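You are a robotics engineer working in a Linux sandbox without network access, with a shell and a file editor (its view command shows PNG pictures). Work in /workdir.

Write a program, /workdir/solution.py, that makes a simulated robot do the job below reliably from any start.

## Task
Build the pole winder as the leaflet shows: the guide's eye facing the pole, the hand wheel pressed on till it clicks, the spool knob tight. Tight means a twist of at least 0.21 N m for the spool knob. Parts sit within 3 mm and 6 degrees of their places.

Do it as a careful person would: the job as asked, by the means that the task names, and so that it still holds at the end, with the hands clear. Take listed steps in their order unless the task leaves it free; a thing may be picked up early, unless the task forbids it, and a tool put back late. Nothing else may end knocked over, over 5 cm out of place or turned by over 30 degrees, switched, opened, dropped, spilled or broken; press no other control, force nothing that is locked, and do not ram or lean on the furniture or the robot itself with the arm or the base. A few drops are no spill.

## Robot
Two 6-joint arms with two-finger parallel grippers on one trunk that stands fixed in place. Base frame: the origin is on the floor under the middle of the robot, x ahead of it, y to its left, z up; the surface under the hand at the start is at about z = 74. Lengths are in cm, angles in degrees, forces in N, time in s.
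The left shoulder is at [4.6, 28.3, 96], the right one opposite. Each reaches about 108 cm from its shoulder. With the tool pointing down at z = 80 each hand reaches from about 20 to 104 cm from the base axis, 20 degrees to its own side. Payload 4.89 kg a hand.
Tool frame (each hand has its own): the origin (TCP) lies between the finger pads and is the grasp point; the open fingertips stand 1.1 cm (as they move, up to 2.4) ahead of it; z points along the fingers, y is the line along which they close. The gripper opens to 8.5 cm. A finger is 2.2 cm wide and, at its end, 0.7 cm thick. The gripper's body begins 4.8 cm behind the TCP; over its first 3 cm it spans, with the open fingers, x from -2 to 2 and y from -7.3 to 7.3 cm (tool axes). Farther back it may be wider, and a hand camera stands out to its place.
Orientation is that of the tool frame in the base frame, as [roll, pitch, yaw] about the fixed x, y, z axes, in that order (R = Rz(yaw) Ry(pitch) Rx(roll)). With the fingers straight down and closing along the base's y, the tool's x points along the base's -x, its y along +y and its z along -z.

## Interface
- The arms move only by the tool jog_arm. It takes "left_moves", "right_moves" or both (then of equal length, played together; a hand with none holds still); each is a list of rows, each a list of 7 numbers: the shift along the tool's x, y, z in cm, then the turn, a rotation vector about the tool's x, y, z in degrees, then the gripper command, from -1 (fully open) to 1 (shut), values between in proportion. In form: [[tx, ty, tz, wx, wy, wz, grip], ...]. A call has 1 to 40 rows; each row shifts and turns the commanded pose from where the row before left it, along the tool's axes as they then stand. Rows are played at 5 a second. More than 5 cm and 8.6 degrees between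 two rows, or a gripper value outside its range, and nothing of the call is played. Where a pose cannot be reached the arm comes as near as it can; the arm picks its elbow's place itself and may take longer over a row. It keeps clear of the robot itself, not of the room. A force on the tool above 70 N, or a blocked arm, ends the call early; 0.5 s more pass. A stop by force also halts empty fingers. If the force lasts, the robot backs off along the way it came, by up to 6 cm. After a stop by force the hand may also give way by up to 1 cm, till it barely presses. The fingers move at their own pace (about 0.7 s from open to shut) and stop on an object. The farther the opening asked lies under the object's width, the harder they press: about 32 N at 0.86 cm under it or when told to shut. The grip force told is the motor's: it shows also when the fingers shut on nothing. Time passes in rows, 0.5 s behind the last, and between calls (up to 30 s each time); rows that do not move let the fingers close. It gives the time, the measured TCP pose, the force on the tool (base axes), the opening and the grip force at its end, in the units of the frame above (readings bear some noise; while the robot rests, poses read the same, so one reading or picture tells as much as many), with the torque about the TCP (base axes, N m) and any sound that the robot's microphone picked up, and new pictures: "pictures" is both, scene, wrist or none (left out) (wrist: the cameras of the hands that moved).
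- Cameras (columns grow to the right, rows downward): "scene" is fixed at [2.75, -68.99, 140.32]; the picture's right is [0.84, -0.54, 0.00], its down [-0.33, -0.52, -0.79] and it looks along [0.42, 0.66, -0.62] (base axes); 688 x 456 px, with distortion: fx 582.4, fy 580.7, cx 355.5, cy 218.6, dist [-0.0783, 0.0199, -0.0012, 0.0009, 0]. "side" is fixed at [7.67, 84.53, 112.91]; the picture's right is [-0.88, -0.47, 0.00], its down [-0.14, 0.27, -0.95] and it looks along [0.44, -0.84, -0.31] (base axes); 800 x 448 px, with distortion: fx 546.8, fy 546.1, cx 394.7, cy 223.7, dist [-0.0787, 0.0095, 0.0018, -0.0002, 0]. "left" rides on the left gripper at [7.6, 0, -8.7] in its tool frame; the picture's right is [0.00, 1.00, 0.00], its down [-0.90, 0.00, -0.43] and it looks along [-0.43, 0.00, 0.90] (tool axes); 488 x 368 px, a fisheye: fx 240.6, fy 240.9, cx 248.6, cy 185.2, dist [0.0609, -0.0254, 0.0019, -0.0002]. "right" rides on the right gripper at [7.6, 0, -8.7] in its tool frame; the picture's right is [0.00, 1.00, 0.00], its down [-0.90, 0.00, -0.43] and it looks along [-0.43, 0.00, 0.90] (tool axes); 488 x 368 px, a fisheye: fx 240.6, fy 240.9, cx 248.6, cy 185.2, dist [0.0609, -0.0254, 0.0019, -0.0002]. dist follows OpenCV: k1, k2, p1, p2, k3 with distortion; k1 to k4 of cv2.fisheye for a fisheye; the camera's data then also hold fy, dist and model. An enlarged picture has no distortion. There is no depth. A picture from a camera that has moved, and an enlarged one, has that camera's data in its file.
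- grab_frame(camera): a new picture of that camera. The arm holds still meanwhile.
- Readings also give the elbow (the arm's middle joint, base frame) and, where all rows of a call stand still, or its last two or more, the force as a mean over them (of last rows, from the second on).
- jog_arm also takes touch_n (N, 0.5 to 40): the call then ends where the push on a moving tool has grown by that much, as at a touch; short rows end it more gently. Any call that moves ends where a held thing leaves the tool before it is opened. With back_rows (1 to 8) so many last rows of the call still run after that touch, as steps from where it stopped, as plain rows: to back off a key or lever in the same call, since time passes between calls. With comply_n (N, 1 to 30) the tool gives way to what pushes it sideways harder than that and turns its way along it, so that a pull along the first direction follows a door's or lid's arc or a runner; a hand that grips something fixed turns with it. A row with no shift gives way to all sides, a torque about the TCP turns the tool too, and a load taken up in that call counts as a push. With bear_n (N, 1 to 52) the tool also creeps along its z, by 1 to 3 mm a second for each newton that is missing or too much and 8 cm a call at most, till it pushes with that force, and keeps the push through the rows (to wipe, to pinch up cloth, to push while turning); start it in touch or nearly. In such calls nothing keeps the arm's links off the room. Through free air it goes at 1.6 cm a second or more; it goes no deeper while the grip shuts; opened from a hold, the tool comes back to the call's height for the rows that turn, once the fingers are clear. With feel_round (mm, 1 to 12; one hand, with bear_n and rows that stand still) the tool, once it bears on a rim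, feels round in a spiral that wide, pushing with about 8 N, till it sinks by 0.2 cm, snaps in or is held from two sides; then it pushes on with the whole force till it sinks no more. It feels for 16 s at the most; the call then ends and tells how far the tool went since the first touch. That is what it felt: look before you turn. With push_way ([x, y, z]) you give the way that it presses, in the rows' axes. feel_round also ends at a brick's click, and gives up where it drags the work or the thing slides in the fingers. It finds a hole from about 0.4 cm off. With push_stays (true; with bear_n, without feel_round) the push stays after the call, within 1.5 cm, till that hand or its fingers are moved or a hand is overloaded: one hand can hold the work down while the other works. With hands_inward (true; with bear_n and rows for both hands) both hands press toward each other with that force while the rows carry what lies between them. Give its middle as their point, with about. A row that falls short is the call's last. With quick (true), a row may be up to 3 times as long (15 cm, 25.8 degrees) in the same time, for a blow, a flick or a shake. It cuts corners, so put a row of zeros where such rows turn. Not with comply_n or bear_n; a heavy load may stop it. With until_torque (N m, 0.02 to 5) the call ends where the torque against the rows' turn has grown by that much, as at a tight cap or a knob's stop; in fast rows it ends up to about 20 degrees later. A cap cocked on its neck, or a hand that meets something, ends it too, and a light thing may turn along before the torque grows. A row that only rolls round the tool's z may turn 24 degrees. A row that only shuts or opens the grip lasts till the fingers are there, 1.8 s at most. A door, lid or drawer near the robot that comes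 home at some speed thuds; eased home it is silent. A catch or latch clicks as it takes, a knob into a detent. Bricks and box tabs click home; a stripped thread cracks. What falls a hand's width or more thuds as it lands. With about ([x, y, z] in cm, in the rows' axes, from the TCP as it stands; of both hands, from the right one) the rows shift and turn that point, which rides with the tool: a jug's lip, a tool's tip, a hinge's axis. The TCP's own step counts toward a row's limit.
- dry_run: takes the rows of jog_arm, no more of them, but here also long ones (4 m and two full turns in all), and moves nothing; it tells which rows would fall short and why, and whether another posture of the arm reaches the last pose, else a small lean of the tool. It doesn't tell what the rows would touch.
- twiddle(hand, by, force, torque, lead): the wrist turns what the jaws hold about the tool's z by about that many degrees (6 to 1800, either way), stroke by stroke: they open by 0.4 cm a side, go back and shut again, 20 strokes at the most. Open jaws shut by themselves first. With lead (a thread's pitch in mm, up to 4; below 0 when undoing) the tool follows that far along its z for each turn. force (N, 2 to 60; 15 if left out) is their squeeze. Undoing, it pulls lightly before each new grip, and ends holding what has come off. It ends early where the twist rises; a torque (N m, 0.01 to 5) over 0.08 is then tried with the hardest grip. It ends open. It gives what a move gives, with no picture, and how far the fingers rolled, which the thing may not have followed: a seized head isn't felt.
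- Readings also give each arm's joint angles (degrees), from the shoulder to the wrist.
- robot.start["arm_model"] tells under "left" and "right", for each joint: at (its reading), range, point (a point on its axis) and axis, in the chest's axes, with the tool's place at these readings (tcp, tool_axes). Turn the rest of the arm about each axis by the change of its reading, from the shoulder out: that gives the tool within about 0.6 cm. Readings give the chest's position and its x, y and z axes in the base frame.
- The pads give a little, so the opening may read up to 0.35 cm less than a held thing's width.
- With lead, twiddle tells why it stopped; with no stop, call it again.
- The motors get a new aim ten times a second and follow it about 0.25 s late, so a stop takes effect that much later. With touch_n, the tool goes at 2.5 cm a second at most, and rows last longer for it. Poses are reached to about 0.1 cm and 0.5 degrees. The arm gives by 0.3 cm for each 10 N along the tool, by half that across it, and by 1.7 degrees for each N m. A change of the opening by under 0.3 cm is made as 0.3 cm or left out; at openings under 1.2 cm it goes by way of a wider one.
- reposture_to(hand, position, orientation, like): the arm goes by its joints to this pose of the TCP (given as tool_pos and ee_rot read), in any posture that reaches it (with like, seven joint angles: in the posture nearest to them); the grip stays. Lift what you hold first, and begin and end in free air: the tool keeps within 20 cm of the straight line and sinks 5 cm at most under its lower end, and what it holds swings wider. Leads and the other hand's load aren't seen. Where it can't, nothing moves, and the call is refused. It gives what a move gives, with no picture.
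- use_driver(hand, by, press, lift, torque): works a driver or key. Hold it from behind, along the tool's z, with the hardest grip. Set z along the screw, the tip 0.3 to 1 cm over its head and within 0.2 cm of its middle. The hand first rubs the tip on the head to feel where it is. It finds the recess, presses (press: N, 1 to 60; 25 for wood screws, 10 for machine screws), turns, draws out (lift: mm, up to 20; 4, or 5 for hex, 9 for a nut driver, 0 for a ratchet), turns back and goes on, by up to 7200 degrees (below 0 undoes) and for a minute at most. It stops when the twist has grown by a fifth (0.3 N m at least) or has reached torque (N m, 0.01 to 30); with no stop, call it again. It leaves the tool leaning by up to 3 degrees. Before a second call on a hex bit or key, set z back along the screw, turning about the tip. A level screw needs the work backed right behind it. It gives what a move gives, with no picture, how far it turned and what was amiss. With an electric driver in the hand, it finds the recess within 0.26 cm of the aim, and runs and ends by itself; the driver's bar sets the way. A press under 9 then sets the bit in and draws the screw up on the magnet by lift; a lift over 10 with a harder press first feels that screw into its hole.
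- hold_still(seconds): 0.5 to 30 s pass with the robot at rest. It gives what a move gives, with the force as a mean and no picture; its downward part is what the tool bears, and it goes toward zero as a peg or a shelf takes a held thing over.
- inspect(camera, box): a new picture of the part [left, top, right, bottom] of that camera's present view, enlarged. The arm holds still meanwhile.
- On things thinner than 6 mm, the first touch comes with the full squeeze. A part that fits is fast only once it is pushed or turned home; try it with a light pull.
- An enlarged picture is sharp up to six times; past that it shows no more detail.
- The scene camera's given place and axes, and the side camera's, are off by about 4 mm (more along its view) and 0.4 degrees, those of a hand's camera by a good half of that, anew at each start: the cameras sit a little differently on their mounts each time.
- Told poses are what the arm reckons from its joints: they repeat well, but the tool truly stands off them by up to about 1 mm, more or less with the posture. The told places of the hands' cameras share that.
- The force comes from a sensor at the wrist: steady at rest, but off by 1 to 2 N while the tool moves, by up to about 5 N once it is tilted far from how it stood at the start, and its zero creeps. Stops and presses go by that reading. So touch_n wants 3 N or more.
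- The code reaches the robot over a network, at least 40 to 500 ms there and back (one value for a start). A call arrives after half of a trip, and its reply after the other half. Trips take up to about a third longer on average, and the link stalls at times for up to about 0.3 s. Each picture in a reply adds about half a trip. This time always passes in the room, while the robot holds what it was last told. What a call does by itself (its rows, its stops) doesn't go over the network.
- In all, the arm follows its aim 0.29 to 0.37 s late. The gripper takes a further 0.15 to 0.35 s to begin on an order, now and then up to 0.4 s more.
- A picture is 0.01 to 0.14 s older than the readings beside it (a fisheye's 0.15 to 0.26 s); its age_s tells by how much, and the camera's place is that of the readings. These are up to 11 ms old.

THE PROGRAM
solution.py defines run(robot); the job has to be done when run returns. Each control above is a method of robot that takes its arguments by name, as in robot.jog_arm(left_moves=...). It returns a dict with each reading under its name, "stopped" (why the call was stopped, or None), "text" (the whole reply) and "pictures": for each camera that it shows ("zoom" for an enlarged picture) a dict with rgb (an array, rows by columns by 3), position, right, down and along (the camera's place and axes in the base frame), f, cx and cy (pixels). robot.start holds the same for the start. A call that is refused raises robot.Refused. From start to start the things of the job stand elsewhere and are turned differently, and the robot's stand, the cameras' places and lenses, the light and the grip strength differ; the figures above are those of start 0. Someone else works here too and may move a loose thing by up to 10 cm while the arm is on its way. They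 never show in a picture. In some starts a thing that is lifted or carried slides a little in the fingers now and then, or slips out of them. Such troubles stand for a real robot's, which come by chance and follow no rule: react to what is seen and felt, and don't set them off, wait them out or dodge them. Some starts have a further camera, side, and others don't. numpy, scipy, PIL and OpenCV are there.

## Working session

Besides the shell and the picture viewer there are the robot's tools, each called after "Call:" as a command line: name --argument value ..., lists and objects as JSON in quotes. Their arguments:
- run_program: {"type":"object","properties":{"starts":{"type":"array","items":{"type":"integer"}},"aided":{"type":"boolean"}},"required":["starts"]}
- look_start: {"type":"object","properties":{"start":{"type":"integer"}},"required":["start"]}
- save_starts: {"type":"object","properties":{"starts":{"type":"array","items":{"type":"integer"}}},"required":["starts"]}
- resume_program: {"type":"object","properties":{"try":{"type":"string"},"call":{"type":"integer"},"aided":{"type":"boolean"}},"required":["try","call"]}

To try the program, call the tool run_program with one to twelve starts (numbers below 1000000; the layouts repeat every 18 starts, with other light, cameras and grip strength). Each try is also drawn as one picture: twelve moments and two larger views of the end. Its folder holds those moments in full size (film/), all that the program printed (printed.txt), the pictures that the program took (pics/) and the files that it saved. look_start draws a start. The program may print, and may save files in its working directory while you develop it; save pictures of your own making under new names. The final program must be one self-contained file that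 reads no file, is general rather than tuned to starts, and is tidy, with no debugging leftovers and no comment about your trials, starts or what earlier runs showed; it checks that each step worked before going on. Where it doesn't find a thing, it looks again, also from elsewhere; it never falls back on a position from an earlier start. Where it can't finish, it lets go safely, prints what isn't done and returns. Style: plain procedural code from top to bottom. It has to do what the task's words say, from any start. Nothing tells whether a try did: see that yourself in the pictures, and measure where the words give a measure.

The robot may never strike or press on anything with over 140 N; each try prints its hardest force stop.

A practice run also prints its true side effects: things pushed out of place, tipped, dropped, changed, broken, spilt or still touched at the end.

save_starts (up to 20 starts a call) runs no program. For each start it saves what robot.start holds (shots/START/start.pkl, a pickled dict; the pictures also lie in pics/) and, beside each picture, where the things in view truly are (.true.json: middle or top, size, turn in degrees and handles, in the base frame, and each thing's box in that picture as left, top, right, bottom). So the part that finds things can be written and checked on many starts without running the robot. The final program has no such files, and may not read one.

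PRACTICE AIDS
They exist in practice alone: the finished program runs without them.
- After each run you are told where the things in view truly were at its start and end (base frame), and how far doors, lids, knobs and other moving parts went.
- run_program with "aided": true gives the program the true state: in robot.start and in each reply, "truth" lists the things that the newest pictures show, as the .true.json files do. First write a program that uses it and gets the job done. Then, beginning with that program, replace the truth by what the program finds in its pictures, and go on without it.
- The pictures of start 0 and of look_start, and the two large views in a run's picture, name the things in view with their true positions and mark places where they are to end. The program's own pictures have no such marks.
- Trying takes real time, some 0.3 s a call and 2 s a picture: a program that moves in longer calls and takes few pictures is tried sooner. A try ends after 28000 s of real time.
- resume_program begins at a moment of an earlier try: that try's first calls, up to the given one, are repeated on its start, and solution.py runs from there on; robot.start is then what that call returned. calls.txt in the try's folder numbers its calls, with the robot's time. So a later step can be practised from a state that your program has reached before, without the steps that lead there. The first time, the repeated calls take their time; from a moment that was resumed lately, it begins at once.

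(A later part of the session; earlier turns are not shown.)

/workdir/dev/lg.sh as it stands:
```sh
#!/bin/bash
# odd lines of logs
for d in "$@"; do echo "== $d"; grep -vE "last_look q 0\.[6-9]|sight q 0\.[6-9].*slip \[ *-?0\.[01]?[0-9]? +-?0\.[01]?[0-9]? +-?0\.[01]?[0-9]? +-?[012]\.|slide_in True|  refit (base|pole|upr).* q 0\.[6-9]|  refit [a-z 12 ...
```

Call:
run_program --starts '[56,57,61,63,70,55,67,68]' --aided true

```text
start 56: the program ran to its end; ended at 1345 s after 456 calls; force stops 0; side effects: none; picture: runs/020_start56/film.png
truly, at the start (base frame, cm): winder base middle [47.0, 2.2, 79.8], turned 87.0 degrees; drip pan middle [61.7, -2.4, 75.9], turned -90.0 degrees; upright middle [58.8, -16.4, 80.3], turned -103.0 degrees; bearing middle [52.6, -17.0, 76.0], turned 84.0 degrees; keeper middle [45.5, -18.3, 75.6], turned 52.0 degrees; upright middle [51.1, -33.8, 80.3], turned -104.0 degrees; bearing middle [47.8, -25.9, 76.0], turned -7.0 degrees; keeper middle [62.3, -39.0, 75.6], turned 7.0 degrees; wrapped pole middle [61.1, 27.4, 77.9], turned 0.0 degrees; felt brake pad middle [41.3, 30.9, 75.4], turned -97.0 degrees; twine spool middle [35.9, 41.0, 77.6], turned 162.0 degrees; twine guide middle [48.8, 23.6, 79.3], turned -90.0 degrees; hand wheel middle [42.0, -37.7, 76.3], turned 8.0 degrees; spool knob middle [42.6, 40.5, 75.7], turned -115.0 degrees; pole rest middle [60.8, 28.1, 75.7], turned -90.0 degrees; winder board middle [50.2, 1.2, 74.4], turned -90.0 degrees
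truly, at the end (base frame, cm): winder base middle [47.0, 2.1, 79.8], turned 87.0 degrees; drip pan middle [43.4, 2.2, 78.5], turned -93.0 degrees; upright middle [44.1, 13.8, 81.1], turned -93.0 degrees; bearing middle [44.1, 13.8, 84.4], turned 87.0 degrees; keeper middle [44.1, 13.8, 86.2], turned 87.0 degrees; upright middle [42.8, -9.2, 81.1], turned -93.0 degrees; bearing middle [42.8, -9.2, 84.4], turned -93.0 degrees; keeper middle [42.8, -9.2, 86.2], turned 87.0 degrees; wrapped pole middle [43.5, 2.9, 84.8], turned 177.0 degrees; felt brake pad middle [51.3, -3.7, 78.0], turned 10.0 degrees; twine spool middle [51.3, -3.7, 81.2], turned -154.0 degrees; twine guide middle [51.9, 7.3, 80.1], turned -93.0 degrees; hand wheel middle [44.2, 17.2, 84.8], turned 177.0 degrees; spool knob middle [51.3, -3.7, 84.8], turned -54.0 degrees
The pole winder is built.

start 57: the program ran to its end; ended at 1250 s after 400 calls; force stops 0; side effects: none; picture: runs/020_start57/film.png
truly, at the start (base frame, cm): winder base middle [77.9, 3.4, 79.8], turned -135.0 degrees; drip pan middle [85.3, -8.9, 75.9], turned -135.0 degrees; upright middle [70.7, -16.7, 80.3], turned -160.0 degrees; bearing middle [65.7, -12.3, 76.0], turned -115.0 degrees; keeper middle [61.3, -7.7, 75.6], turned -62.0 degrees; upright middle [61.0, -19.3, 80.3], turned 77.0 degrees; bearing middle [58.7, -25.6, 76.0], turned -133.0 degrees; keeper middle [44.6, -22.5, 75.6], turned 30.0 degrees; wrapped pole middle [105.9, 12.5, 77.9], turned -45.0 degrees; felt brake pad middle [84.0, 26.6, 75.4], turned 117.0 degrees; twine spool middle [104.6, 33.5, 77.6], turned -20.0 degrees; twine guide middle [94.5, 18.6, 79.3], turned -135.0 degrees; hand wheel middle [52.2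, -20.8, 76.3], turned 32.0 degrees; spool knob middle [97.6, 40.2, 75.7], turned -49.0 degrees
truly, at the end (base frame, cm): winder base middle [77.9, 3.6, 79.8], turned -135.0 degrees; drip pan middle [80.3, 1.0, 78.5], turned -135.0 degrees; upright middle [72.3, -7.1, 81.1], turned -135.0 degrees; bearing middle [72.4, -7.1, 84.4], turned -135.0 degrees; keeper middle [72.3, -7.2, 86.2], turned 45.0 degrees; upright middle [88.5, 9.2, 81.1], turned 45.0 degrees; bearing middle [88.5, 9.2, 84.4], turned -135.0 degrees; keeper middle [88.5, 9.2, 86.2], turned -135.0 degrees; wrapped pole middle [79.9, 0.6, 84.8], turned -45.0 degrees; felt brake pad middle [78.5, 10.7, 78.0], turned 58.0 degrees; twine spool middle [78.5, 10.7, 81.2], turned -33.0 degrees; twine guide middle [70.8, 2.9, 80.1], turned 45.0 degrees; hand wheel middle [69.8, -9.6, 84.8], turned 135.0 degrees; spool knob middle [78.5, 10.7, 84.8], turned -39.0 degrees
The pole winder is built.

start 61: the program ran to its end; ended at 1270 s after 412 calls; force stops 0; side effects: none; picture: runs/020_start61/film.png
truly, at the start (base frame, cm): winder base middle [37.5, 11.0, 79.8], turned -90.0 degrees; drip pan middle [51.5, 7.5, 75.9], turned -90.0 degrees; upright middle [50.5, -12.0, 80.3], turned 0.0 degrees; bearing middle [44.2, -12.3, 76.0], turned -164.0 degrees; keeper middle [35.7, -8.6, 75.6], turned 29.0 degrees; upright middle [50.8, -28.6, 80.3], turned 25.0 degrees; bearing middle [37.9, -19.5, 76.0], turned -57.0 degrees; keeper middle [31.5, -17.5, 75.6], turned -90.0 degrees; wrapped pole middle [50.8, 37.3, 77.9], turned 0.0 degrees; felt brake pad middle [25.4, 21.3, 75.4], turned 79.0 degrees; twine spool middle [29.9, 49.9, 77.6], turned -55.0 degrees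; twine guide middle [38.5, 33.5, 79.3], turned -90.0 degrees; hand wheel middle [37.7, -30.5, 76.3], turned -17.0 degrees; spool knob middle [41.8, 44.1, 75.7], turned 166.0 degrees; winder leaflet middle [73.2, 2.1, 87.3], turned -87.0 degrees; winder board middle [40.0, 11.0, 74.4], turned -90.0 degrees
truly, at the end (base frame, cm): winder base middle [34.5, 13.7, 79.8], turned -86.0 degrees; drip pan middle [38.0, 13.9, 78.5], turned -85.0 degrees; upright middle [37.2, 25.5, 81.1], turned -86.0 degrees; bearing middle [38.9, 2.5, 84.4], turned -85.0 degrees; keeper middle [38.9, 2.5, 86.2], turned -85.0 degrees; upright middle [38.9, 2.5, 81.1], turned -85.0 degrees; bearing middle [37.3, 25.5, 84.4], turned -86.0 degrees; keeper middle [37.3, 25.5, 86.2], turned 94.0 degrees; wrapped pole middle [38.1, 13.3, 84.8], turned -176.0 degrees; felt brake pad middle [29.5, 18.8, 78.0], turned 96.0 degrees; twine spool middle [29.4, 18.9, 81.2], turned -110.0 degrees; twine guide middle [38.5, 33.5, 79.3], turned -90.0 degrees; hand wheel middle [39.1, -1.0, 84.8], turned 4.0 degrees; spool knob middle [29.5, 18.8, 85.1], turned 170.0 degrees; pole rest middle [50.5, 38.0, 75.7], turned -90.0 degrees
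Not done: knob, guide

start 63: the program ran to its end; ended at 857 s after 310 calls; force stops 0; side effects: none; picture: runs/020_start63/film.png
truly, at the start (base frame, cm): winder base middle [42.5, 1.0, 79.8], turned -90.0 degrees; drip pan middle [56.5, -2.5, 75.9], turned -90.0 degrees; upright middle [54.1, -16.3, 80.3], turned -155.0 degrees; bearing middle [51.9, -22.7, 76.0], turned -106.0 degrees; keeper middle [36.5, -20.0, 75.6], turned -90.0 degrees; upright middle [47.4, -33.5, 80.3], turned -147.0 degrees; bearing middle [35.5, -24.7, 76.0], turned 172.0 degrees; keeper middle [40.7, -28.2, 75.6], turned 6.0 degrees; wrapped pole middle [55.8, 27.3, 77.9], turned 0.0 degrees; felt brake pad middle [29.6, 18.0, 75.3], turned 166.0 degrees; twine spool middle [35.7, 34.3, 77.6], turned -173.0 degrees; twine guide middle [43.5, 23.5, 79.3], turned -90.0 degrees; hand wheel middle [39.7, -36.1, 76.3], turned -5.0 degrees; spool knob middle [29.1, 37.1, 75.2], turned -20.0 degrees; winder leaflet middle [77.8, -4.2, 87.3], turned -94.0 degrees; winder board middle [45.0, 1.0, 74.4], turned -90.0 degrees
truly, at the end (base frame, cm): winder base middle [42.5, 1.0, 79.8], turned -90.0 degrees; drip pan middle [46.1, 1.0, 78.5], turned -90.0 degrees; upright middle [46.1, -10.5, 81.1], turned 90.0 degrees; bearing middle [46.1, 12.6, 84.4], turned -90.0 degrees; keeper middle [33.9, -20.6, 75.6], turned 90.0 degrees; upright middle [46.1, 12.5, 81.1], turned 90.0 degrees; bearing middle [46.1, -10.5, 84.4], turned -90.0 degrees; keeper middle [40.7, -28.2, 75.6], turned 6.0 degrees; wrapped pole middle [46.2, 0.2, 84.8], turned 0.0 degrees; felt brake pad middle [29.6, 18.0, 75.3], turned 166.0 degrees; twine spool middle [35.7, 34.3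, 77.6], turned -173.0 degrees; twine guide middle [43.5, 23.5, 79.3], turned -90.0 degrees; hand wheel middle [39.7, -36.1, 76.3], turned -5.0 degrees; spool knob middle [29.1, 37.1, 75.2], turned -20.0 degrees; pole rest middle [55.5, 28.0, 75.7], turned -90.0 degrees
Not done: keeper 1, keeper 2, wheel, pad, spool, knob, guide

start 70: the program ran to its end; ended at 1273 s after 398 calls; force stops 0; side effects: none; picture: runs/020_start70/film.png
truly, at the start (base frame, cm): winder base middle [38.2, 15.0, 79.8], turned 88.0 degrees; drip pan middle [51.4, 6.3, 75.9], turned -92.0 degrees; upright middle [38.1, -12.0, 80.3], turned -160.0 degrees; bearing middle [44.5, -9.0, 76.0], turned -24.0 degrees; keeper middle [30.9, -10.6, 75.6], turned -92.0 degrees; upright middle [49.2, -30.4, 80.3], turned -2.0 degrees; bearing middle [51.5, -15.9, 76.0], turned 73.0 degrees; keeper middle [35.6, -21.3, 75.6], turned 25.0 degrees; wrapped pole middle [51.6, 36.1, 77.9], turned -2.0 degrees; felt brake pad middle [25.0, 19.6, 75.3], turned -78.0 degrees; twine spool middle [37.5, 50.0, 77.6], turned 164.0 degrees; twine guide middle [39.2, 32.7, 79.3], turned -92.0 degrees; hand wheel middle [32.1, -30.6, 76.3], turned -93.0 degrees; spool knob middle [24.7, 36.8, 75.2], turned 19.0 degrees; winder leaflet middle [71.2, 21.1, 87.3], turned -98.0 degrees; pole rest middle [51.3, 36.8, 75.7], turned -92.0 degrees
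truly, at the end (base frame, cm): winder base middle [38.2, 15.1, 79.8], turned 88.0 degrees; drip pan middle [34.7, 15.2, 78.5], turned -92.0 degrees; upright middle [34.3, 3.7, 81.1], turned -92.0 degrees; bearing middle [35.0, 26.6, 84.4], turned -92.0 degrees; keeper middle [35.0, 26.6, 86.2], turned 88.0 degrees; upright middle [35.0, 26.7, 81.1], turned -92.0 degrees; bearing middle [34.3, 3.6, 84.4], turned 88.0 degrees; keeper middle [34.3, 3.7, 86.2], turned 88.0 degrees; wrapped pole middle [34.6, 15.8, 84.8], turned 178.0 degrees; felt brake pad middle [42.7, 9.4, 78.0], turned -81.0 degrees; twine spool middle [42.7, 9.4, 81.2], turned 101.0 degrees; twine guide middle [43.0, 20.4, 80.1], turned -92.0 degrees; hand wheel middle [35.0, 30.1, 84.8], turned -2.0 degrees; spool knob middle [42.6, 9.4, 84.8], turned -3.0 degrees; pole rest middle [51.3, 36.8, 75.7], turned -92.0 degrees
The pole winder is built.

start 55: the program ran to its end; ended at 1702 s after 586 calls; force stops 0; side effects: none; picture: runs/020_start55/film.png
truly, at the start (base frame, cm): winder base middle [72.5, 6.0, 79.8], turned -90.0 degrees; drip pan middle [86.5, 2.5, 75.9], turned -90.0 degrees; upright middle [83.0, -14.7, 80.3], turned -88.0 degrees; bearing middle [77.0, -15.0, 76.0], turned -90.0 degrees; keeper middle [71.0, -12.7, 75.6], turned 99.0 degrees; upright middle [75.1, -22.2, 80.3], turned 56.0 degrees; bearing middle [75.7, -31.8, 76.0], turned 125.0 degrees; keeper middle [66.5, -22.5, 75.6], turned -90.0 degrees; wrapped pole middle [85.8, 32.3, 77.9], turned 0.0 degrees; felt brake pad middle [58.9, 34.8, 75.1], turned 36.0 degrees; twine spool middle [75.7, 40.7, 77.6], turned -73.0 degrees; twine guide middle [73.5, 28.5, 79.3], turned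 -90.0 degrees; hand wheel middle [65.4, -35.6, 76.3], turned 92.0 degrees; spool knob middle [63.8, 41.4, 75.7], turned 97.0 degrees; winder board middle [75.0, 6.0, 74.4], turned -90.0 degrees; pole rest middle [85.5, 33.0, 75.7], turned -90.0 degrees
truly, at the end (base frame, cm): winder base middle [72.5, 6.1, 79.8], turned -90.0 degrees; drip pan middle [76.1, 7.5, 78.9], turned -90.0 degrees; upright middle [76.1, -5.5, 81.1], turned -90.0 degrees; bearing middle [76.1, -5.5, 84.4], turned -90.0 degrees; keeper middle [76.1, -5.5, 86.2], turned -90.0 degrees; upright middle [76.1, 17.5, 81.1], turned -90.0 degrees; bearing middle [76.1, 17.6, 84.4], turned 90.0 degrees; keeper middle [76.1, 17.6, 86.2], turned 90.0 degrees; wrapped pole middle [76.1, 5.4, 84.8], turned 0.0 degrees; felt brake pad middle [67.9, 11.5, 78.0], turned 128.0 degrees; twine spool middle [67.9, 11.6, 81.2], turned -15.0 degrees; twine guide middle [67.9, 0.5, 80.1], turned -90.0 degrees; hand wheel middle [76.1, -8.9, 84.8], turned -180.0 degrees; spool knob middle [67.9, 11.6, 84.8], turned 151.0 degrees
The pole winder is built.

start 67: the program ran to its end; ended at 1035 s after 325 calls; force stops 0; side effects: none; picture: runs/020_start67/film.png
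truly, at the start (base frame, cm): winder base middle [52.0, 1.7, 79.8], turned -89.0 degrees; drip pan middle [67.0, -8.1, 75.9], turned 105.0 degrees; upright middle [61.5, -22.1, 80.3], turned -8.0 degrees; bearing middle [56.7, -19.3, 76.0], turned -89.0 degrees; keeper middle [46.2, -19.4, 75.6], turned -89.0 degrees; upright middle [61.4, -32.1, 80.3], turned 137.0 degrees; bearing middle [61.6, -38.5, 76.0], turned -113.0 degrees; keeper middle [49.0, -29.1, 75.6], turned -127.0 degrees; wrapped pole middle [65.1, 28.1, 77.9], turned 1.0 degrees; felt brake pad middle [39.0, 18.9, 75.3], turned -137.0 degrees; twine spool middle [55.1, 31.2, 77.6], turned 116.0 degrees; twine guide middle [52.8, 24.2, 79.3], turned -89.0 degrees; hand wheel middle [45.0, -37.7, 76.3], turned 164.0 degrees; spool knob middle [44.0, 39.7, 75.7], turned -14.0 degrees; winder board middle [54.5, 1.7, 74.4], turned -89.0 degrees; pole rest middle [64.7, 28.8, 75.7], turned -89.0 degrees
truly, at the end (base frame, cm): winder base middle [52.0, 1.8, 79.8], turned -89.0 degrees; drip pan middle [55.5, 1.8, 78.5], turned 91.0 degrees; upright middle [55.4, 13.3, 81.1], turned -89.0 degrees; bearing middle [55.3, 13.4, 84.4], turned -89.0 degrees; keeper middle [55.7, -9.7, 86.2], turned -90.0 degrees; upright middle [55.7, -9.7, 81.1], turned 91.0 degrees; bearing middle [55.7, -9.6, 84.4], turned -89.0 degrees; keeper middle [55.4, 13.4, 86.2], turned 91.0 degrees; wrapped pole middle [55.5, 1.2, 84.8], turned 1.0 degrees; felt brake pad middle [47.3, 7.3, 78.0], turned 87.0 degrees; twine spool middle [47.3, 7.2, 81.2], turned 178.0 degrees; twine guide middle [47.4, -3.8, 80.1], turned 91.0 degrees; hand wheel middle [55.8, -13.2, 84.8], turned -179.0 degrees; spool knob middle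 [47.3, 7.3, 84.8], turned 35.0 degrees
The pole winder is built.

start 68: the program ran to its end; ended at 1343 s after 361 calls; force stops 0; side effects: none; picture: runs/020_start68/film.png
truly, at the start (base frame, cm): winder base middle [52.5, 11.0, 79.8], turned -90.0 degrees; drip pan middle [66.5, 7.5, 75.9], turned -90.0 degrees; upright middle [61.9, -10.8, 80.3], turned 60.0 degrees; bearing middle [53.3, -8.4, 76.0], turned 6.0 degrees; keeper middle [46.9, -12.7, 75.6], turned 56.0 degrees; upright middle [54.2, -25.1, 80.3], turned -149.0 degrees; bearing middle [60.4, -19.7, 76.0], turned -146.0 degrees; keeper middle [66.9, -23.8, 75.6], turned -27.0 degrees; wrapped pole middle [65.8, 37.3, 77.9], turned 0.0 degrees; felt brake pad middle [39.4, 18.2, 75.2], turned 120.0 degrees; twine spool middle [56.1, 42.7, 77.6], turned -94.0 degrees; twine guide middle [53.5, 33.5, 79.3], turned -90.0 degrees; hand wheel middle [47.1, -22.6, 76.3], turned 77.0 degrees; spool knob middle [53.7, 51.3, 75.7], turned -113.0 degrees; winder board middle [55.0, 11.0, 74.4], turned -90.0 degrees; pole rest middle [65.5, 38.0, 75.7], turned -90.0 degrees
truly, at the end (base frame, cm): winder base middle [50.8, 11.9, 79.8], turned -87.0 degrees; drip pan middle [54.5, 12.1, 78.5], turned -87.0 degrees; upright middle [55.0, 0.6, 81.1], turned 93.0 degrees; bearing middle [55.0, 0.5, 84.4], turned -87.0 degrees; keeper middle [53.9, 23.6, 86.2], turned 93.0 degrees; upright middle [53.9, 23.6, 81.1], turned 93.0 degrees; bearing middle [53.9, 23.6, 84.4], turned -87.0 degrees; keeper middle [55.0, 0.6, 86.2], turned -87.0 degrees; wrapped pole middle [54.5, 11.5, 84.8], turned 3.0 degrees; felt brake pad middle [46.0, 17.1, 78.0], turned -86.0 degrees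; twine spool middle [46.0, 17.2, 81.2], turned -43.0 degrees; twine guide middle [46.6, 6.1, 80.1], turned -87.0 degrees; hand wheel middle [55.2, -2.8, 84.8], turned -177.0 degrees; spool knob middle [45.9, 17.2, 85.1], turned -126.0 degrees
The pole winder is built.
```

```bash
cd /workdir && W=220 dev/lg.sh runs/020_start61 runs/020_start63 | head -120
```

```text
== runs/020_start61
 70   197   sight q 0.69 3 slip [-0.23 -0.    0.03 -0.21] w 5.6
165   438 PLAN keeper 1 ('right', 'w', 5.6, 'cost 4.3', 'tilt 0', 'SPARE') 5s
178   478    . r  5 F [1. 0. 1.] w 5.6 10: touch 
260   669    trace 1.15:1/0 1.12:3/1 1.06:5/1 0.96:9/1 0.92:11/1 0.87:13/1 0.70:2/0 0.67:3/0 0.60:7/0 0.55:11/0 0.50:13/0 0.32:2/0 0.27:5/1 0.24:7/1 0.16:10/1 0.11:12/1 0.21:4/1 0.24:1/0
267   681    . r  F [  1. -24.   2.] w 5.56  
268   683    . r  F [  2. -28.   2.] w 5.56  
269   685    . r  F [  2. -29.   1.] w 5.56  
270   686    . r  F [  3. -28.   0.] w 5.56  
293   729   refit base  q 0.48 [-0.85  0.01  0.01 -0.07 -0.04  0.3 ]
306   766   sight q 0.68 3 slip [ 0.06 -0.21  0.03  0.82] w 3.6
308   774    . l  8 F [-1. -1.  0.] w 3.64 13: the held thing left the tool 
313   785    trace 2.98:0/0 2.88:-1/0 2.71:-1/0 2.59:-0/0 2.42:-0/0 -0.26:0/0
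359  1125    . l  F [-1. -0. -0.] w 0.0 4: the held thing left the tool 
359  1125   travel failed left [33. 17. 89.]
359  1125    NOT holding 0.0 22.3
361  1130 SEARCH knob [29.17 19.02 74.96]
366  1139 cand knob nothing
366  1139 cand knob q 0.36/0.27 [29.5 18.5 79.9] r 20 tilt 12 fallen 3s
370  1150 cand knob q 0.25/0.24 [28.9 19.2 75.3] r 3 tilt 16 fallen 2s
376  1174 cand knob q 0.26/0.22 [28.6 18.4 75.6] r 3 tilt 92 fallen 1s
387  1200 cand knob q 0.10/0.00 [27.1 18.  75.8] r 58 tilt 0  2s
387  1200 cand knob q 0.14/0.05 [28.6 18.1 75.6] r 58 tilt 171 fallen 5s
399  1231 cand knob nothing
399  1231 cand knob q 0.05/0.00 [ 7.9 17.2 74.8] r 58 tilt 32 fallen 5s
411  1259 cand knob nothing
411  1259 cand knob nothing
411  1259 FAILED knob 
412  1270 END 11
== runs/020_start63
 17    38   no route left [59. -1. 99.]
 26    63   no route right [59.  3. 99.]
 38    93 cand knob q 0.44/0.00 [28.6 37.2 75.1] r 52 tilt 44  3s
 43   134 cand knob q 0.86/0.00 [29.1 37.1 75.2] r 3 tilt 46  0s
 55   172   sight q 0.75 3 slip [-0.27 -0.12  0.06 -0.51] w 5.61
160   452   sight q 0.69 3 slip [ 0.01 -0.02 -0.23  1.34] w 4.92
170   483 PLAN keeper 1 ('right', 'w', 5.6, 'cost 6.1', 'tilt 0', 'SPARE') 4s
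183   523    . r  5 F [-0.  0.  1.] w 5.61 10: touch 
190   538 PLAN keeper 1 ('right', 'w', 5.6, 'cost 6.8', 'tilt 15', 'SPARE') 4s
203   576    . r  5 F [-0. -0.  0.] w 5.61 10: touch 
210   592 PLAN keeper 1 ('right', 'w', 5.6, 'cost 6.6', 'tilt 1', 'SPARE') 4s
223   629    . r  5 F [ 0. -0. -0.] w 5.61 11: touch 
230   645 PLAN keeper 1 ('right', 'w', 5.6, 'cost 6.8', 'tilt 15', 'SPARE') 4s
243   684    . r  5 F [0. 0. 1.] w 5.61 10: touch 
250   699 PLAN keeper 1 ('right', 'w', 5.6, 'cost 6.7', 'tilt 1', 'SPARE') 3s
263   736    . r  5 F [0. 0. 1.] w 5.61 10: touch 
270   751 PLAN keeper 1 ('right', 'w', 5.6, 'cost 6.8', 'tilt 15', 'SPARE') 4s
283   789    . r  5 F [-0. -0.  1.] w 5.61 11: touch 
290   804 PLAN keeper 1 ('right', 'w', 5.6, 'cost 6.6', 'tilt 0', 'SPARE') 3s
301   834   sight q 0.90 3 slip [-0.05  0.09  0.73 -0.17] w 5.61
308   847 FAILED keeper 1 [-10.82  35.41   0.45]
310   857 END 6
```

```bash
cd /workdir && sed -n '/^27[0-9]/,/^361/p' runs/020_start61/log.txt | cut -c1-220; echo; sed -n '/^16[0-9]/,/^21[0-9]/p' runs/020_start63/log.txt | cut -c1-200; W=220 dev/lg.sh runs/020_start55 runs/020_start68 | head -120
```

```text
270   686    . r  F [  3. -28.   0.] w 5.56  
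283   714    . r  F [ -0. -22.   2.] w 0.0  {'heard': 'snap'}
293   729   refit base  q 0.48 [-0.85  0.01  0.01 -0.07 -0.04  0.3 ]
293   729   refit pole  q 0.60 [-0.01  0.14 -0.22 -0.03 -0.01  0.  ]
293   729   refit wheel  q 0.76 [-0.45  0.18  0.02 -0.43 -2.39  0.01]
293   729 DONE wheel [0.02 0.49 2.43]
295   740 PLAN pad ('left', 'w', 4.0, 'cost 3.0', 'tilt 15', '') 3s
297   746   last_look q 0.86 [-0.02 -0.03 -0.   -0.    0.    0.13]
306   766   sight q 0.68 3 slip [ 0.06 -0.21  0.03  0.82] w 3.6
308   774    . l  8 F [-1. -1.  0.] w 3.64 13: the held thing left the tool 
313   785    trace 2.98:0/0 2.88:-1/0 2.71:-1/0 2.59:-0/0 2.42:-0/0 -0.26:0/0
313   785   slide_in True [-0.05  0.06 -0.26 -0.11 -0.29 -0.02]
318   790   refit pad  q 0.81 [-0.03 -0.07 -0.08 -2.18  3.32  0.  ]
318   790 DONE pad [-0.08  0.08  3.98]
320   801 PLAN spool ('left', 'w', 4.4, 'cost 1.5', 'tilt 15', '') 3s
322   808   last_look q 0.90 [-0.02  0.08 -0.01  0.01  0.01 -0.14]
331   828   sight q 0.78 3 slip [ 0.05 -0.19  0.04  0.  ] w 4.3
333   840   slide_in True [-0.03 -0.04 -0.07 -0.16  0.    0.07]
338   845   refit spool  q 0.84 [-0.06 -0.03  0.03  0.11  0.07  0.  ]
338   845 DONE spool [0.03 0.06 0.13]
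340   857 PLAN knob ('left', 'w', 3.14, 'cost 2.3', 'tilt 0', '') 2s
342   863   last_look q 0.83 [-0.17 -0.02 -0.01  0.    0.01  0.18]
351   883   sight q 0.85 3 slip [-0.02 -0.17  0.02 -1.31] w 3.08
353   890   slide_in True [-0.01 -0.03  0.05 -0.08  0.1   0.03]
354   957    . l twiddle 1800 0.3255 1.25 F [ 0. -1. -1.] w 4.72  {'fingers rolled': 980.0, 'strokes': 6}
355  1021    . l twiddle 900 0.3255 1.25 F [-1. -1. -0.] w 4.72  {'fingers rolled': 900.0, 'strokes': 6}
356  1059    . l twiddle 360 0.2625 1.25 F [-0. -1. -0.] w 4.76 the twist at the wrist rose to the torque asked for {'fingers rolled': 240.0, 'strokes': 4}
357  1121    . l twiddle -1800 -1.25 F [-0. -0. -1.] w 4.72  {'fingers rolled': -671.0, 'strokes': 6}
359  1125    . l  F [-1. -0. -0.] w 0.0 4: the held thing left the tool 
359  1125   travel failed left [33. 17. 89.]
359  1125    NOT holding 0.0 22.3
361  1130 SEARCH knob [29.17 19.02 74.96]

160   452   sight q 0.69 3 slip [ 0.01 -0.02 -0.23  1.34] w 4.92
163   467   slide_in True [-0.04  0.06 -0.    0.13  0.39 -0.29]
168   472   refit pole  q 0.74 [ 0.06  0.07  0.03 -0.01  0.34  0.  ]
168   472 DONE pole [-0.06  0.08  0.34]
170   483 PLAN keeper 1 ('right', 'w', 5.6, 'cost 6.1', 'tilt 0', 'SPARE') 4s
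172   491   last_look q 0.92 [ 0.07  0.03 -0.   -0.   -0.   -0.27]
181   516   sight q 0.91 3 slip [0.06 0.09 0.03 1.34] w 5.61
183   523    . r  5 F [-0.  0.  1.] w 5.61 10: touch 
188   528   refit keeper 1  q 0.93 [-0.01  0.   -0.1   0.08  0.39 -0.27]
190   538 PLAN keeper 1 ('right', 'w', 5.6, 'cost 6.8', 'tilt 15', 'SPARE') 4s
192   546   last_look q 0.90 [ 0.03 -0.05  0.   -0.    0.01 -0.01]
201   569   sight q 0.81 3 slip [ 0.07 -0.05 -0.08 -1.25] w 5.61
203   576    . r  5 F [-0. -0.  0.] w 5.61 10: touch 
208   582   refit keeper 1  q 0.89 [ 0.03  0.07 -0.04 -0.01 -0.62 -0.63]
210   592 PLAN keeper 1 ('right', 'w', 5.6, 'cost 6.6', 'tilt 1', 'SPARE') 4s
== runs/020_start55
 38   101 cand pole q 0.42/0.24 [85.7 33.7 77.6] r 52 tilt 90  8s
 43   122 cand pole q 0.63/0.00 [85.8 32.2 77.8] r 3 tilt 90  0s
 43   122 cand bearing 2 q 0.37/0.24 [ 77.4 -15.2  76. ] r 52 tilt 0  7s
 48   165 cand bearing 2 q 0.92/0.22 [ 76.9 -15.2  76. ] r 3 tilt 0  1s
101   315   sight q 0.56 3 slip [ 3.59 -0.05 -0.14  0.64] w 5.61
102   321    . l  10 F [0. 0. 1.] w 5.61 10: touch 
119   352    trace 1.50:-1/1 1.55:2/1 1.53:5/2 1.51:6/0 1.39:8/2 1.24:8/3 1.10:7/2 0.98:7/2 0.56:-0/1 0.52:2/1 0.50:4/1 0.45:7/3 0.31:6/1 0.27:7/3 0.13:6/1 0.14:5/2 0.15:2/1
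131   373   refit base  q 0.54 [-0.24 -0.11 -0.01 -0.04  0.11  0.07]
139   398    . r  F [ 0. -1. -1.] w 0.0 8: the held thing left the tool {'heard': 'thud'}
139   398   travel failed right [76. 18. 90.]
139   398    NOT holding 0.0 18.8
141   403 SEARCH bearing 1 [ 78.54 -19.16  74.91]
145   409 cand bearing 1 q 0.30/0.29 [ 80.1 -17.4  76. ] r 20 tilt 0  2s
149   418 cand bearing 1 q 0.41/0.00 [ 81.6 -15.8  76. ] r 3 tilt 0  1s
152   428   last_look q 0.49 [-0.07  0.02 -0.    0.    0.    4.07]
161   454   refit base  q 0.39 [-0.04  0.21  0.02  0.03  0.02  0.12]
161   454   sight q 0.58 3 slip [ 0.11 -0.17 -0.34 -7.24] w 2.97
172   483    . r  12 3 F [-1.  0.  2.] w 2.97 5: it sank and bears again, or is held from two sides {'nt since the first touch': [0.33, -0.16, -1.78]}
180   498    trace 2.27:2/0 2.27:4/0 2.26:5/0 2.25:9/0 2.24:10/0 2.24:12/0 2.25:7/0 2.26:4/0 2.27:3/0 0.47:2/1 0.46:2/0 0.45:4/1 0.45:5/0 0.45:8/1 0.44:10/1 0.43:13/1 0.45:7/1 0.46:4/0
185   503   refit base  q 0.39 [-0.01  0.    0.    0.03 -0.01  0.03]
185   503   refit bearing 1  q 0.58 [ 0.04  0.36 -0.33 -1.81 -0.95 -1.17]
192   522   refit base  q 0.48 [ 0.02  0.   -0.01  0.03  0.04 -0.14]
192   522   refit bearing 1  q 0.38 [ 0.01 -0.1   0.37  5.17 -0.41 -0.51]
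204   556   sight q 0.48 3 slip [ 0.13 -0.11 -0.24  0.59] w 2.97
226   600    trace 2.19:0/0 2.08:-0/1 1.91:0/0 1.75:-0/0 1.65:-0/1 1.39:1/1 1.39:3/1 1.35:6/0 1.30:8/1 1.24:9/1 1.16:10/1 1.06:11/2 0.92:10/0 0.73:10/1 0.41:2/2 0.41:4/1 0.40:6/1 0.38:10/2 0.38:12/1 0.40:5/0 0.43:3/1
231   605   refit bearing 1  q 0.42 [-0.17  0.22 -0.25  5.61  4.52 -6.75]
238   623   refit base  q 0.52 [-0.08 -0.01 -0.   -0.02  0.03  0.16]
238   623   refit bearing 1  q 0.41 [ 0.15 -0.2   0.26  0.45 -3.26 -0.27]
241   634   last_look q 0.59 [-0.26  0.92  0.01 -0.9   5.86  0.  ]
250   654   sight q 0.53 3 slip [ 0.16 -0.11 -0.26 12.51] w 2.97
268   692    trace 1.12:-1/2 1.17:2/1 1.10:4/1 0.99:4/1 0.90:5/2 0.83:7/1 0.80:9/1 0.77:10/2 0.72:12/2 0.43:0/1 0.43:2/1 0.42:4/1 0.42:8/1 0.41:10/1 0.41:14/2 0.41:5/1 0.41:3/1
273   696   refit bearing 1  q 0.44 [-0.16  0.3  -0.14  7.28  3.45 -5.79]
280   715   refit base  q 0.50 [-0.07 -0.04  0.   -0.03  0.03  0.17]
280   715   refit bearing 1  q 0.41 [ 0.04  0.67  0.02 17.33 -0.6  -0.55]
292   747   sight q 0.78 3 slip [-0.82 -0.24  0.88 71.49] w 2.97
301   780    . l  12 3 F [ 1. -4.  2.] w 2.97 5: it sank and bears again, or is held from two sides {'nt since the first touch': [0.09, 0.35, -2.25]}
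302   782    trace 2.36:2/5 2.34:5/4 2.34:7/4 2.35:11/3 2.34:13/2 2.35:5/4 2.36:3/4 0.13:2/5 0.11:2/5
320   824   refit base  q 0.53 [-0.18  0.05 -0.03 -0.05  0.09 -0.28]
327   842    trace 2.35:1/1 2.17:-0/0 2.03:-0/0 1.92:-0/0 1.76:-0/0 0.13:1/1
349   894   sight q 0.68 3 slip [ 0.1   0.01  0.22 -0.33] w 4.93
353   908    trace 0.09:7/2 0.10:4/2 0.11:2/0
371   955   refit base  q 0.51 [-0.13 -0.22  0.05 -0.09 -0.1  -0.06]
371   955   sight q 0.90 3 slip [-0.1  -0.26  0.17  0.69] w 5.61
393  1010    . r  F [ 0.  0. -1.] w 4.44 7: the held thing left the tool 
394  1018    NOT holding 0.0 26.9
403  1038   refit keeper 2 NO q 0.05 [0. 0. 0. 0. 0. 0.]
403  1038 SEARCH keeper 2 [75.76 -5.63 74.91]
408  1054 cand keeper 2 q 0.75/0.10 [ 70.9 -13.   75.6] r 20 tilt 0  1s
420  1090   refit base  q 0.53 [-0.09  0.08  0.    0.03 -0.04  0.09]
441  1144   sight q 0.71 3 slip [-0.21  0.06 -0.05 -0.44] w 5.57
471  1222    . l  F [-0. -0. -0.] w 3.52 10: the held thing left the tool 
472  1228    NOT holding 3.52 0.2
480  1243   refit pad NO q 0.04 [0. 0. 0. 0. 0. 0.]
480  1243 SEARCH pad [67.94 11.49 74.91]
484  1255 cand pad nothing
484  1255 cand pad nothing
495  1288 cand pad q 0.86/0.06 [58.8 34.5 75.6] r 58 tilt 20  1s
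579  1686    trace 0.01:6/2 0.01:4/1 0.02:1/0
586  1702 END 13
== runs/020_start68
 58   198    trace 1.45:-1/0 1.38:0/3 1.20:-0/1 1.06:-0/0 0.90:0/0 -0.02:4/1 -0.02:3/0
166   521    trace 0.02:6/1 0.03:4/0 0.03:2/1
256   789   sight q 0.71 3 slip [ 0.08 -0.06 -0.23  0.29] w 3.59
258   799    . l  8 F [-1.  0. -1.] w 3.55 12: the held thing left the tool 
263   813    trace 3.24:1/1 3.16:0/1 2.97:0/0 2.81:0/1 2.70:1/0 -0.30:1/1
291   900 PLAN knob ('left', 'w', 3.14, 'cost 4.5', 'tilt 1', 'SPARE') 7s
302   938   sight q 0.88 3 slip [-0.25 -0.03 -0.4  15.02] w 3.18
304   948    . l  5 F [-1.  0.  1.] w 3.18 11: touch 
330  1255    . l  F [-1. -1.  1.] w 0.0 24: the held thing left the tool 
330  1255   travel failed left [48. 16. 89.]
330  1255    NOT holding 0.0 28.3
339  1277   refit base  q 0.46 [-0.88 -1.69 -0.   -0.08 -0.    3.14]
361  1343 END 13
```

```bash
cd /workdir && for s in 56 57 61 70 55 67 68; do echo == $s; grep -E "twiddle|DONE knob|refit knob" runs/020_start$s/log.txt | cut -c1-200; done; sed -n '/^29[0-9]/,/^345/p' runs/020_start68/log.txt | cut -c1-200; grep -n twiddle runs/020_start61/calls.txt | cut -c1-400
```

```text
== 56
426  1191    . l twiddle 1800 0.3255 1.25 F [ 0. -0.  0.] w 4.84  {'fingers rolled': 1170.0, 'strokes': 7}
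427  1259    . l twiddle 900 0.3255 1.25 F [-1. -0.  1.] w 4.72  {'fingers rolled': 900.0, 'strokes': 6}
428  1282    . l twiddle 360 0.2625 1.25 F [-0. -1.  0.] w 4.76 the twist at the wrist rose to the torque asked for {'fingers rolled': 18.0, 'strokes': 2}
433  1286   refit knob  q 0.81 [-0.02 -0.01 -0.01  0.72  0.46 -0.  ]
433  1286 DONE knob [-0.01  0.03  0.86]
== 57
349   952   refit knob  q 0.74 [ 0.1   0.   -0.07 -1.41 -1.58  0.  ]
365  1066    . l twiddle 1800 0.3255 1.25 F [ 0. -0. -0.] w 4.72  {'fingers rolled': 930.0, 'strokes': 6}
366  1132    . l twiddle 900 0.3255 1.25 F [ 0. -0. -0.] w 4.72  {'fingers rolled': 900.0, 'strokes': 6}
367  1170    . l twiddle 360 0.2625 1.25 F [ 0. -0. -0.] w 4.72 the twist at the wrist rose to the torque asked for {'fingers rolled': 254.0, 'strokes': 4}
372  1174   refit knob  q 0.79 [ 0.   -0.01 -0.03 -0.62  0.06  0.  ]
372  1174 DONE knob [-0.03  0.01  0.63]
== 61
354   957    . l twiddle 1800 0.3255 1.25 F [ 0. -1. -1.] w 4.72  {'fingers rolled': 980.0, 'strokes': 6}
355  1021    . l twiddle 900 0.3255 1.25 F [-1. -1. -0.] w 4.72  {'fingers rolled': 900.0, 'strokes': 6}
356  1059    . l twiddle 360 0.2625 1.25 F [-0. -1. -0.] w 4.76 the twist at the wrist rose to the torque asked for {'fingers rolled': 240.0, 'strokes': 4}
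357  1121    . l twiddle -1800 -1.25 F [-0. -0. -1.] w 4.72  {'fingers rolled': -671.0, 'strokes': 6}
== 70
354  1004   refit knob  q 0.88 [-0.03  0.01 -0.14  0.19  1.08 -0.  ]
369  1116    . l twiddle 1800 0.3255 1.25 F [-1. -0.  0.] w 4.84  {'fingers rolled': 1170.0, 'strokes': 7}
370  1183    . l twiddle 900 0.3255 1.25 F [-1.  1.  1.] w 4.72  {'fingers rolled': 900.0, 'strokes': 6}
371  1208    . l twiddle 360 0.2625 1.25 F [-0.  1.  1.] w 4.75 the twist at the wrist rose to the torque asked for {'fingers rolled': 41.0, 'strokes': 2}
376  1212   refit knob  q 0.86 [ 0.07 -0.02 -0.08  0.52  0.17 -0.  ]
376  1212 DONE knob [-0.08  0.07  0.54]
== 55
555  1529    . l twiddle 1800 0.3255 1.25 F [-0.  0. -0.] w 4.73  {'fingers rolled': 980.0, 'strokes': 6}
556  1595    . l twiddle 900 0.3255 1.25 F [-0.  0. -0.] w 4.73  {'fingers rolled': 900.0, 'strokes': 6}
557  1633    . l twiddle 360 0.2625 1.25 F [-0.  0. -0.] w 4.73 the twist at the wrist rose to the torque asked for {'fingers rolled': 225.0, 'strokes': 4}
562  1637   refit knob  q 0.83 [-0.04  0.01 -0.06 -0.33  0.04 -0.  ]
562  1637 DONE knob [-0.06  0.04  0.33]
== 67
295   862    . l twiddle 1800 0.3255 1.25 F [-1. -1. -0.] w 4.72  {'fingers rolled': 990.0, 'strokes': 7}
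296   931    . l twiddle 900 0.3255 1.25 F [-1. -1. -0.] w 4.72  {'fingers rolled': 900.0, 'strokes': 6}
297   968    . l twiddle 360 0.2625 1.25 F [-0. -1. -1.] w 4.72 the twist at the wrist rose to the torque asked for {'fingers rolled': 200.0, 'strokes': 4}
302   972   refit knob  q 0.83 [-0.02  0.01 -0.06  1.22  0.65  0.  ]
302   972 DONE knob [-0.06  0.02  1.38]
== 68
309   953   refit knob  q 0.88 [ 0.03  0.01 -0.14  0.    0.   -0.  ]
325  1070    . l twiddle 1800 0.3255 1.25 F [-1.  0.  1.] w 4.77  {'fingers rolled': 980.0, 'strokes': 6}
326  1137    . l twiddle 900 0.3255 1.25 F [-1. -0.  1.] w 4.74  {'fingers rolled': 900.0, 'strokes': 6}
327  1174    . l twiddle 360 0.2625 1.25 F [-2. -0.  1.] w 4.74 the twist at the wrist rose to the torque asked for {'fingers rolled': 201.0, 'strokes': 4}
328  1246    . l twiddle -1800 -1.25 F [-2. -1.  0.] w 4.74  {'fingers rolled': -890.0, 'strokes': 6}
339  1277   refit knob  q 0.91 [-0.04 -0.04  0.21 -0.23  0.35  0.  ]
339  1277 DONE knob [0.21 0.06 0.42]
291   900 PLAN knob ('left', 'w', 3.14, 'cost 4.5', 'tilt 1', 'SPARE') 7s
293   912   last_look q 0.82 [-0.1  -0.01  0.05  1.1   0.37 -1.03]
302   938   sight q 0.88 3 slip [-0.25 -0.03 -0.4  15.02] w 3.18
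304   948    . l  5 F [-1.  0.  1.] w 3.18 11: touch 
309   953   refit knob  q 0.88 [ 0.03  0.01 -0.14  0.    0.   -0.  ]
311   965 PLAN knob ('left', 'w', 3.14, 'cost 1.9', 'tilt 0', '') 2s
313   972   last_look q 0.86 [-0.03  0.03 -0.   -0.    0.01  0.03]
322   994   sight q 0.84 3 slip [ 0.07 -0.01 -0.13  0.23] w 3.18
324  1004   slide_in True [ 0.03 -0.01  0.07  0.05  0.17 -0.06]
325  1070    . l twiddle 1800 0.3255 1.25 F [-1.  0.  1.] w 4.77  {'fingers rolled': 980.0, 'strokes': 6}
326  1137    . l twiddle 900 0.3255 1.25 F [-1. -0.  1.] w 4.74  {'fingers rolled': 900.0, 'strokes': 6}
327  1174    . l twiddle 360 0.2625 1.25 F [-2. -0.  1.] w 4.74 the twist at the wrist rose to the torque asked for {'fingers rolled': 201.0, 'strokes': 4}
328  1246    . l twiddle -1800 -1.25 F [-2. -1.  0.] w 4.74  {'fingers rolled': -890.0, 'strokes': 6}
330  1255    . l  F [-1. -1.  1.] w 0.0 24: the held thing left the tool 
330  1255   travel failed left [48. 16. 89.]
330  1255    NOT holding 0.0 28.3
339  1277   refit base  q 0.46 [-0.88 -1.69 -0.   -0.08 -0.    3.14]
339  1277   refit knob  q 0.91 [-0.04 -0.04  0.21 -0.23  0.35  0.  ]
339  1277 DONE knob [0.21 0.06 0.42]
340  1282 PLAN guide ('left', 'w', 1.6, 'cost 0.3', 'tilt 0', '') 0s
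342  1288   last_look q 0.88 [-0.13  0.03 -0.    0.02 -0.01 -1.57]
351  1311   sight q 0.78 3 slip [ 0.    0.02 -0.1   0.  ] w 1.59
354  1325   slide_in True [-0.02  0.06  0.05  0.09 -0.21  0.01]
359  1330   refit guide  q 0.83 [-0.04  0.01 -0.08 -0.16  0.29 -0.23]
359  1330 DONE guide [-0.08  0.04  0.4 ]
361  1343 END 13
354:354 956.7 s twiddle
355:355 1021.3 s twiddle
356:356 1058.8 s twiddle
357:357 1121.4 s twiddle
```

```bash
cd /workdir && cat dev/off.py; ls runs/020_start63/dbg | grep -E "^(16|17|18|19|20)"; cat dev/t_plan.py
```

```text
import glob,pickle,time,sys
exec(''.join(open(f).read() for f in sorted(glob.glob('/workdir/src/*.py'))))
np.set_printoptions(precision=2,suppress=True,linewidth=200)
def restore(f):
    st,*x=pickle.load(open(f,'rb'))
    things.clear();things.update(st['things']);fitted[:]=st['fitted'];held.clear();held.update(st['held']);mount.update(st['mount']);level.update(st['level']);order.update(st['order']);reading.update(st['reading']);return x
def d6(A,B):
    D=inverse(A)@B;return np.r_[D[:3,3],turn_of(D)]
def overlay(p,items):
    im=np.ascontiguousarray(p['rgb'][...,::-1]).copy()
    for (sh,T,oth),col in zip(items,[(0,255,0),(255,0,255),(0,255,255)]*9):
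        pts,_=seen_edges(sh,T,p,oth)
        if len(pts):
            for u in project(p,apply(T,pts)):cv2.circle(im,(int(u[0]*8),int(u[1]*8)),7,col,-1,cv2.LINE_AA,3)
    return im
def show(ims,cols=4,size=380):
    ims=[cv2.resize(i,(size,size),interpolation=cv2.INTER_AREA) for i in ims];ims+=[ims[0]*0]*(-len(ims)%cols)
    cv2.imwrite('/tmp/m.png',np.vstack([np.hstack(ims[k:k+cols]) for k in range(0,len(ims),cols)]))
160_sightpole.pkl
160_sightpole_0.jpg
160_sightpole_1.jpg
160_sightpole_2.jpg
168_placedpole_0.jpg
168_placedpole_1.jpg
168_placedpole_2.jpg
168_refitpole.pkl
168_stepkeeper1.pkl
172_lookkeeper1_0.jpg
181_sightkeeper1.pkl
181_sightkeeper1_0.jpg
181_sightkeeper1_1.jpg
181_sightkeeper1_2.jpg
188_placedkeeper1_0.jpg
188_placedkeeper1_1.jpg
188_placedkeeper1_2.jpg
188_refitkeeper1.pkl
192_lookkeeper1_0.jpg
201_sightkeeper1.pkl
201_sightkeeper1_0.jpg
201_sightkeeper1_1.jpg
201_sightkeeper1_2.jpg
208_placedkeeper1_0.jpg
208_placedkeeper1_1.jpg
208_placedkeeper1_2.jpg
208_refitkeeper1.pkl
import time,sys
for f in 'src/a_head src/b_shapes src/c_fit src/d_arm src/e_move src/f_world src/g_plan src/h_look src/i_hands src/j_job dev/data dev/layouts'.split(): exec(open(f'{f}.py').read().split('\ndef run(')[0])
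np.set_printoptions(precision=1,suppress=True,linewidth=200)
def settool(h,T,w=8.5):
    reading[h+'_tool_pos']=T[:3,3];reading[h+'_ee_rot']=Rotation.from_matrix(T[:3,:3]).as_euler('xyz',degrees=True);reading[h+'_width']=w
def parkall():
    for h in HANDS:settool(h,pose((36, side_of(h) * 44, 112), 180 * Y))
def load(s):
    things.clear();L=full_layout(s)
    for t in L:
        k=NAMES[t['name']]
        if k=='leaflet':continue
        T=true_pose(t)
        if k=='board':
            T[2,3]=74.9
            if T[:2,1]@T[:2,3]<0:T=T@pose(turn=180*Z)
        if k in('pad','knob') and T[2,3]<74.75:
            B=[b for b in L if NAMES[b['name']]=='board'][0];a=pose(turn=B['yaw']*Z)[:3,0];a=a if a[1]<0 else -a
            T=pose(np.array(t['centre']),a*(25 if k=='pad' else 40))@pose(-SHAPES[k]['middle'])
        if k in('upright','bearing','keeper'):k+=' 2' if k+' 1' in things else ' 1'
        things[k]=T
if __name__=='__main__':
  for s in map(int,sys.argv[1:]):
    load(s);t0=time.time();out=f'{s}:'
    for name in STEPS:
        pl=place_of(name);G=aim(pl,LET_FALL.get(name,0));depth=pl['depth'];way=way_out(pl);parkall()
        hands=HANDS if name!='wheel' else ['left' if np.cross(G[:3,3],way)[2]>0 else 'right']
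        for k in range(2):
            p=plan_carry(name,G,way,depth,hands)
            if not p:out+=f' {name[:3]} NONE!';break
            E=p.get('spare',G)
            tl=lambda T:angle(T[:3,2],-Z)
            out+=' %s%s %s%.1f'%(name[:3],'*' if 'spare' in p else '',p['hand'][0].upper(),p['cost'])
            a,b=tl(things[name]@p['take']@p['grip']),tl(E@p['put']@p['grip'])
            if a+b>1:out+='/%.0f,%.0f'%(a,b)
            if name=='wheel' and 'spare' not in p:
                settool(p['hand'],aim(pl,depth+STAND_OFF)@p['put']@p['grip'],5.5);things.pop(name)
                c,_=access(other_hand(p['hand']),'pole',things['pole'],lift=0,retreat=RETREAT);out+=' steady %.1f'%c.min();parkall()
            things[name]=E
            if 'spare' not in p:break
        things[name]=aim(pl)
    print(out,'%.0fs'%(time.time()-t0),flush=True)
```

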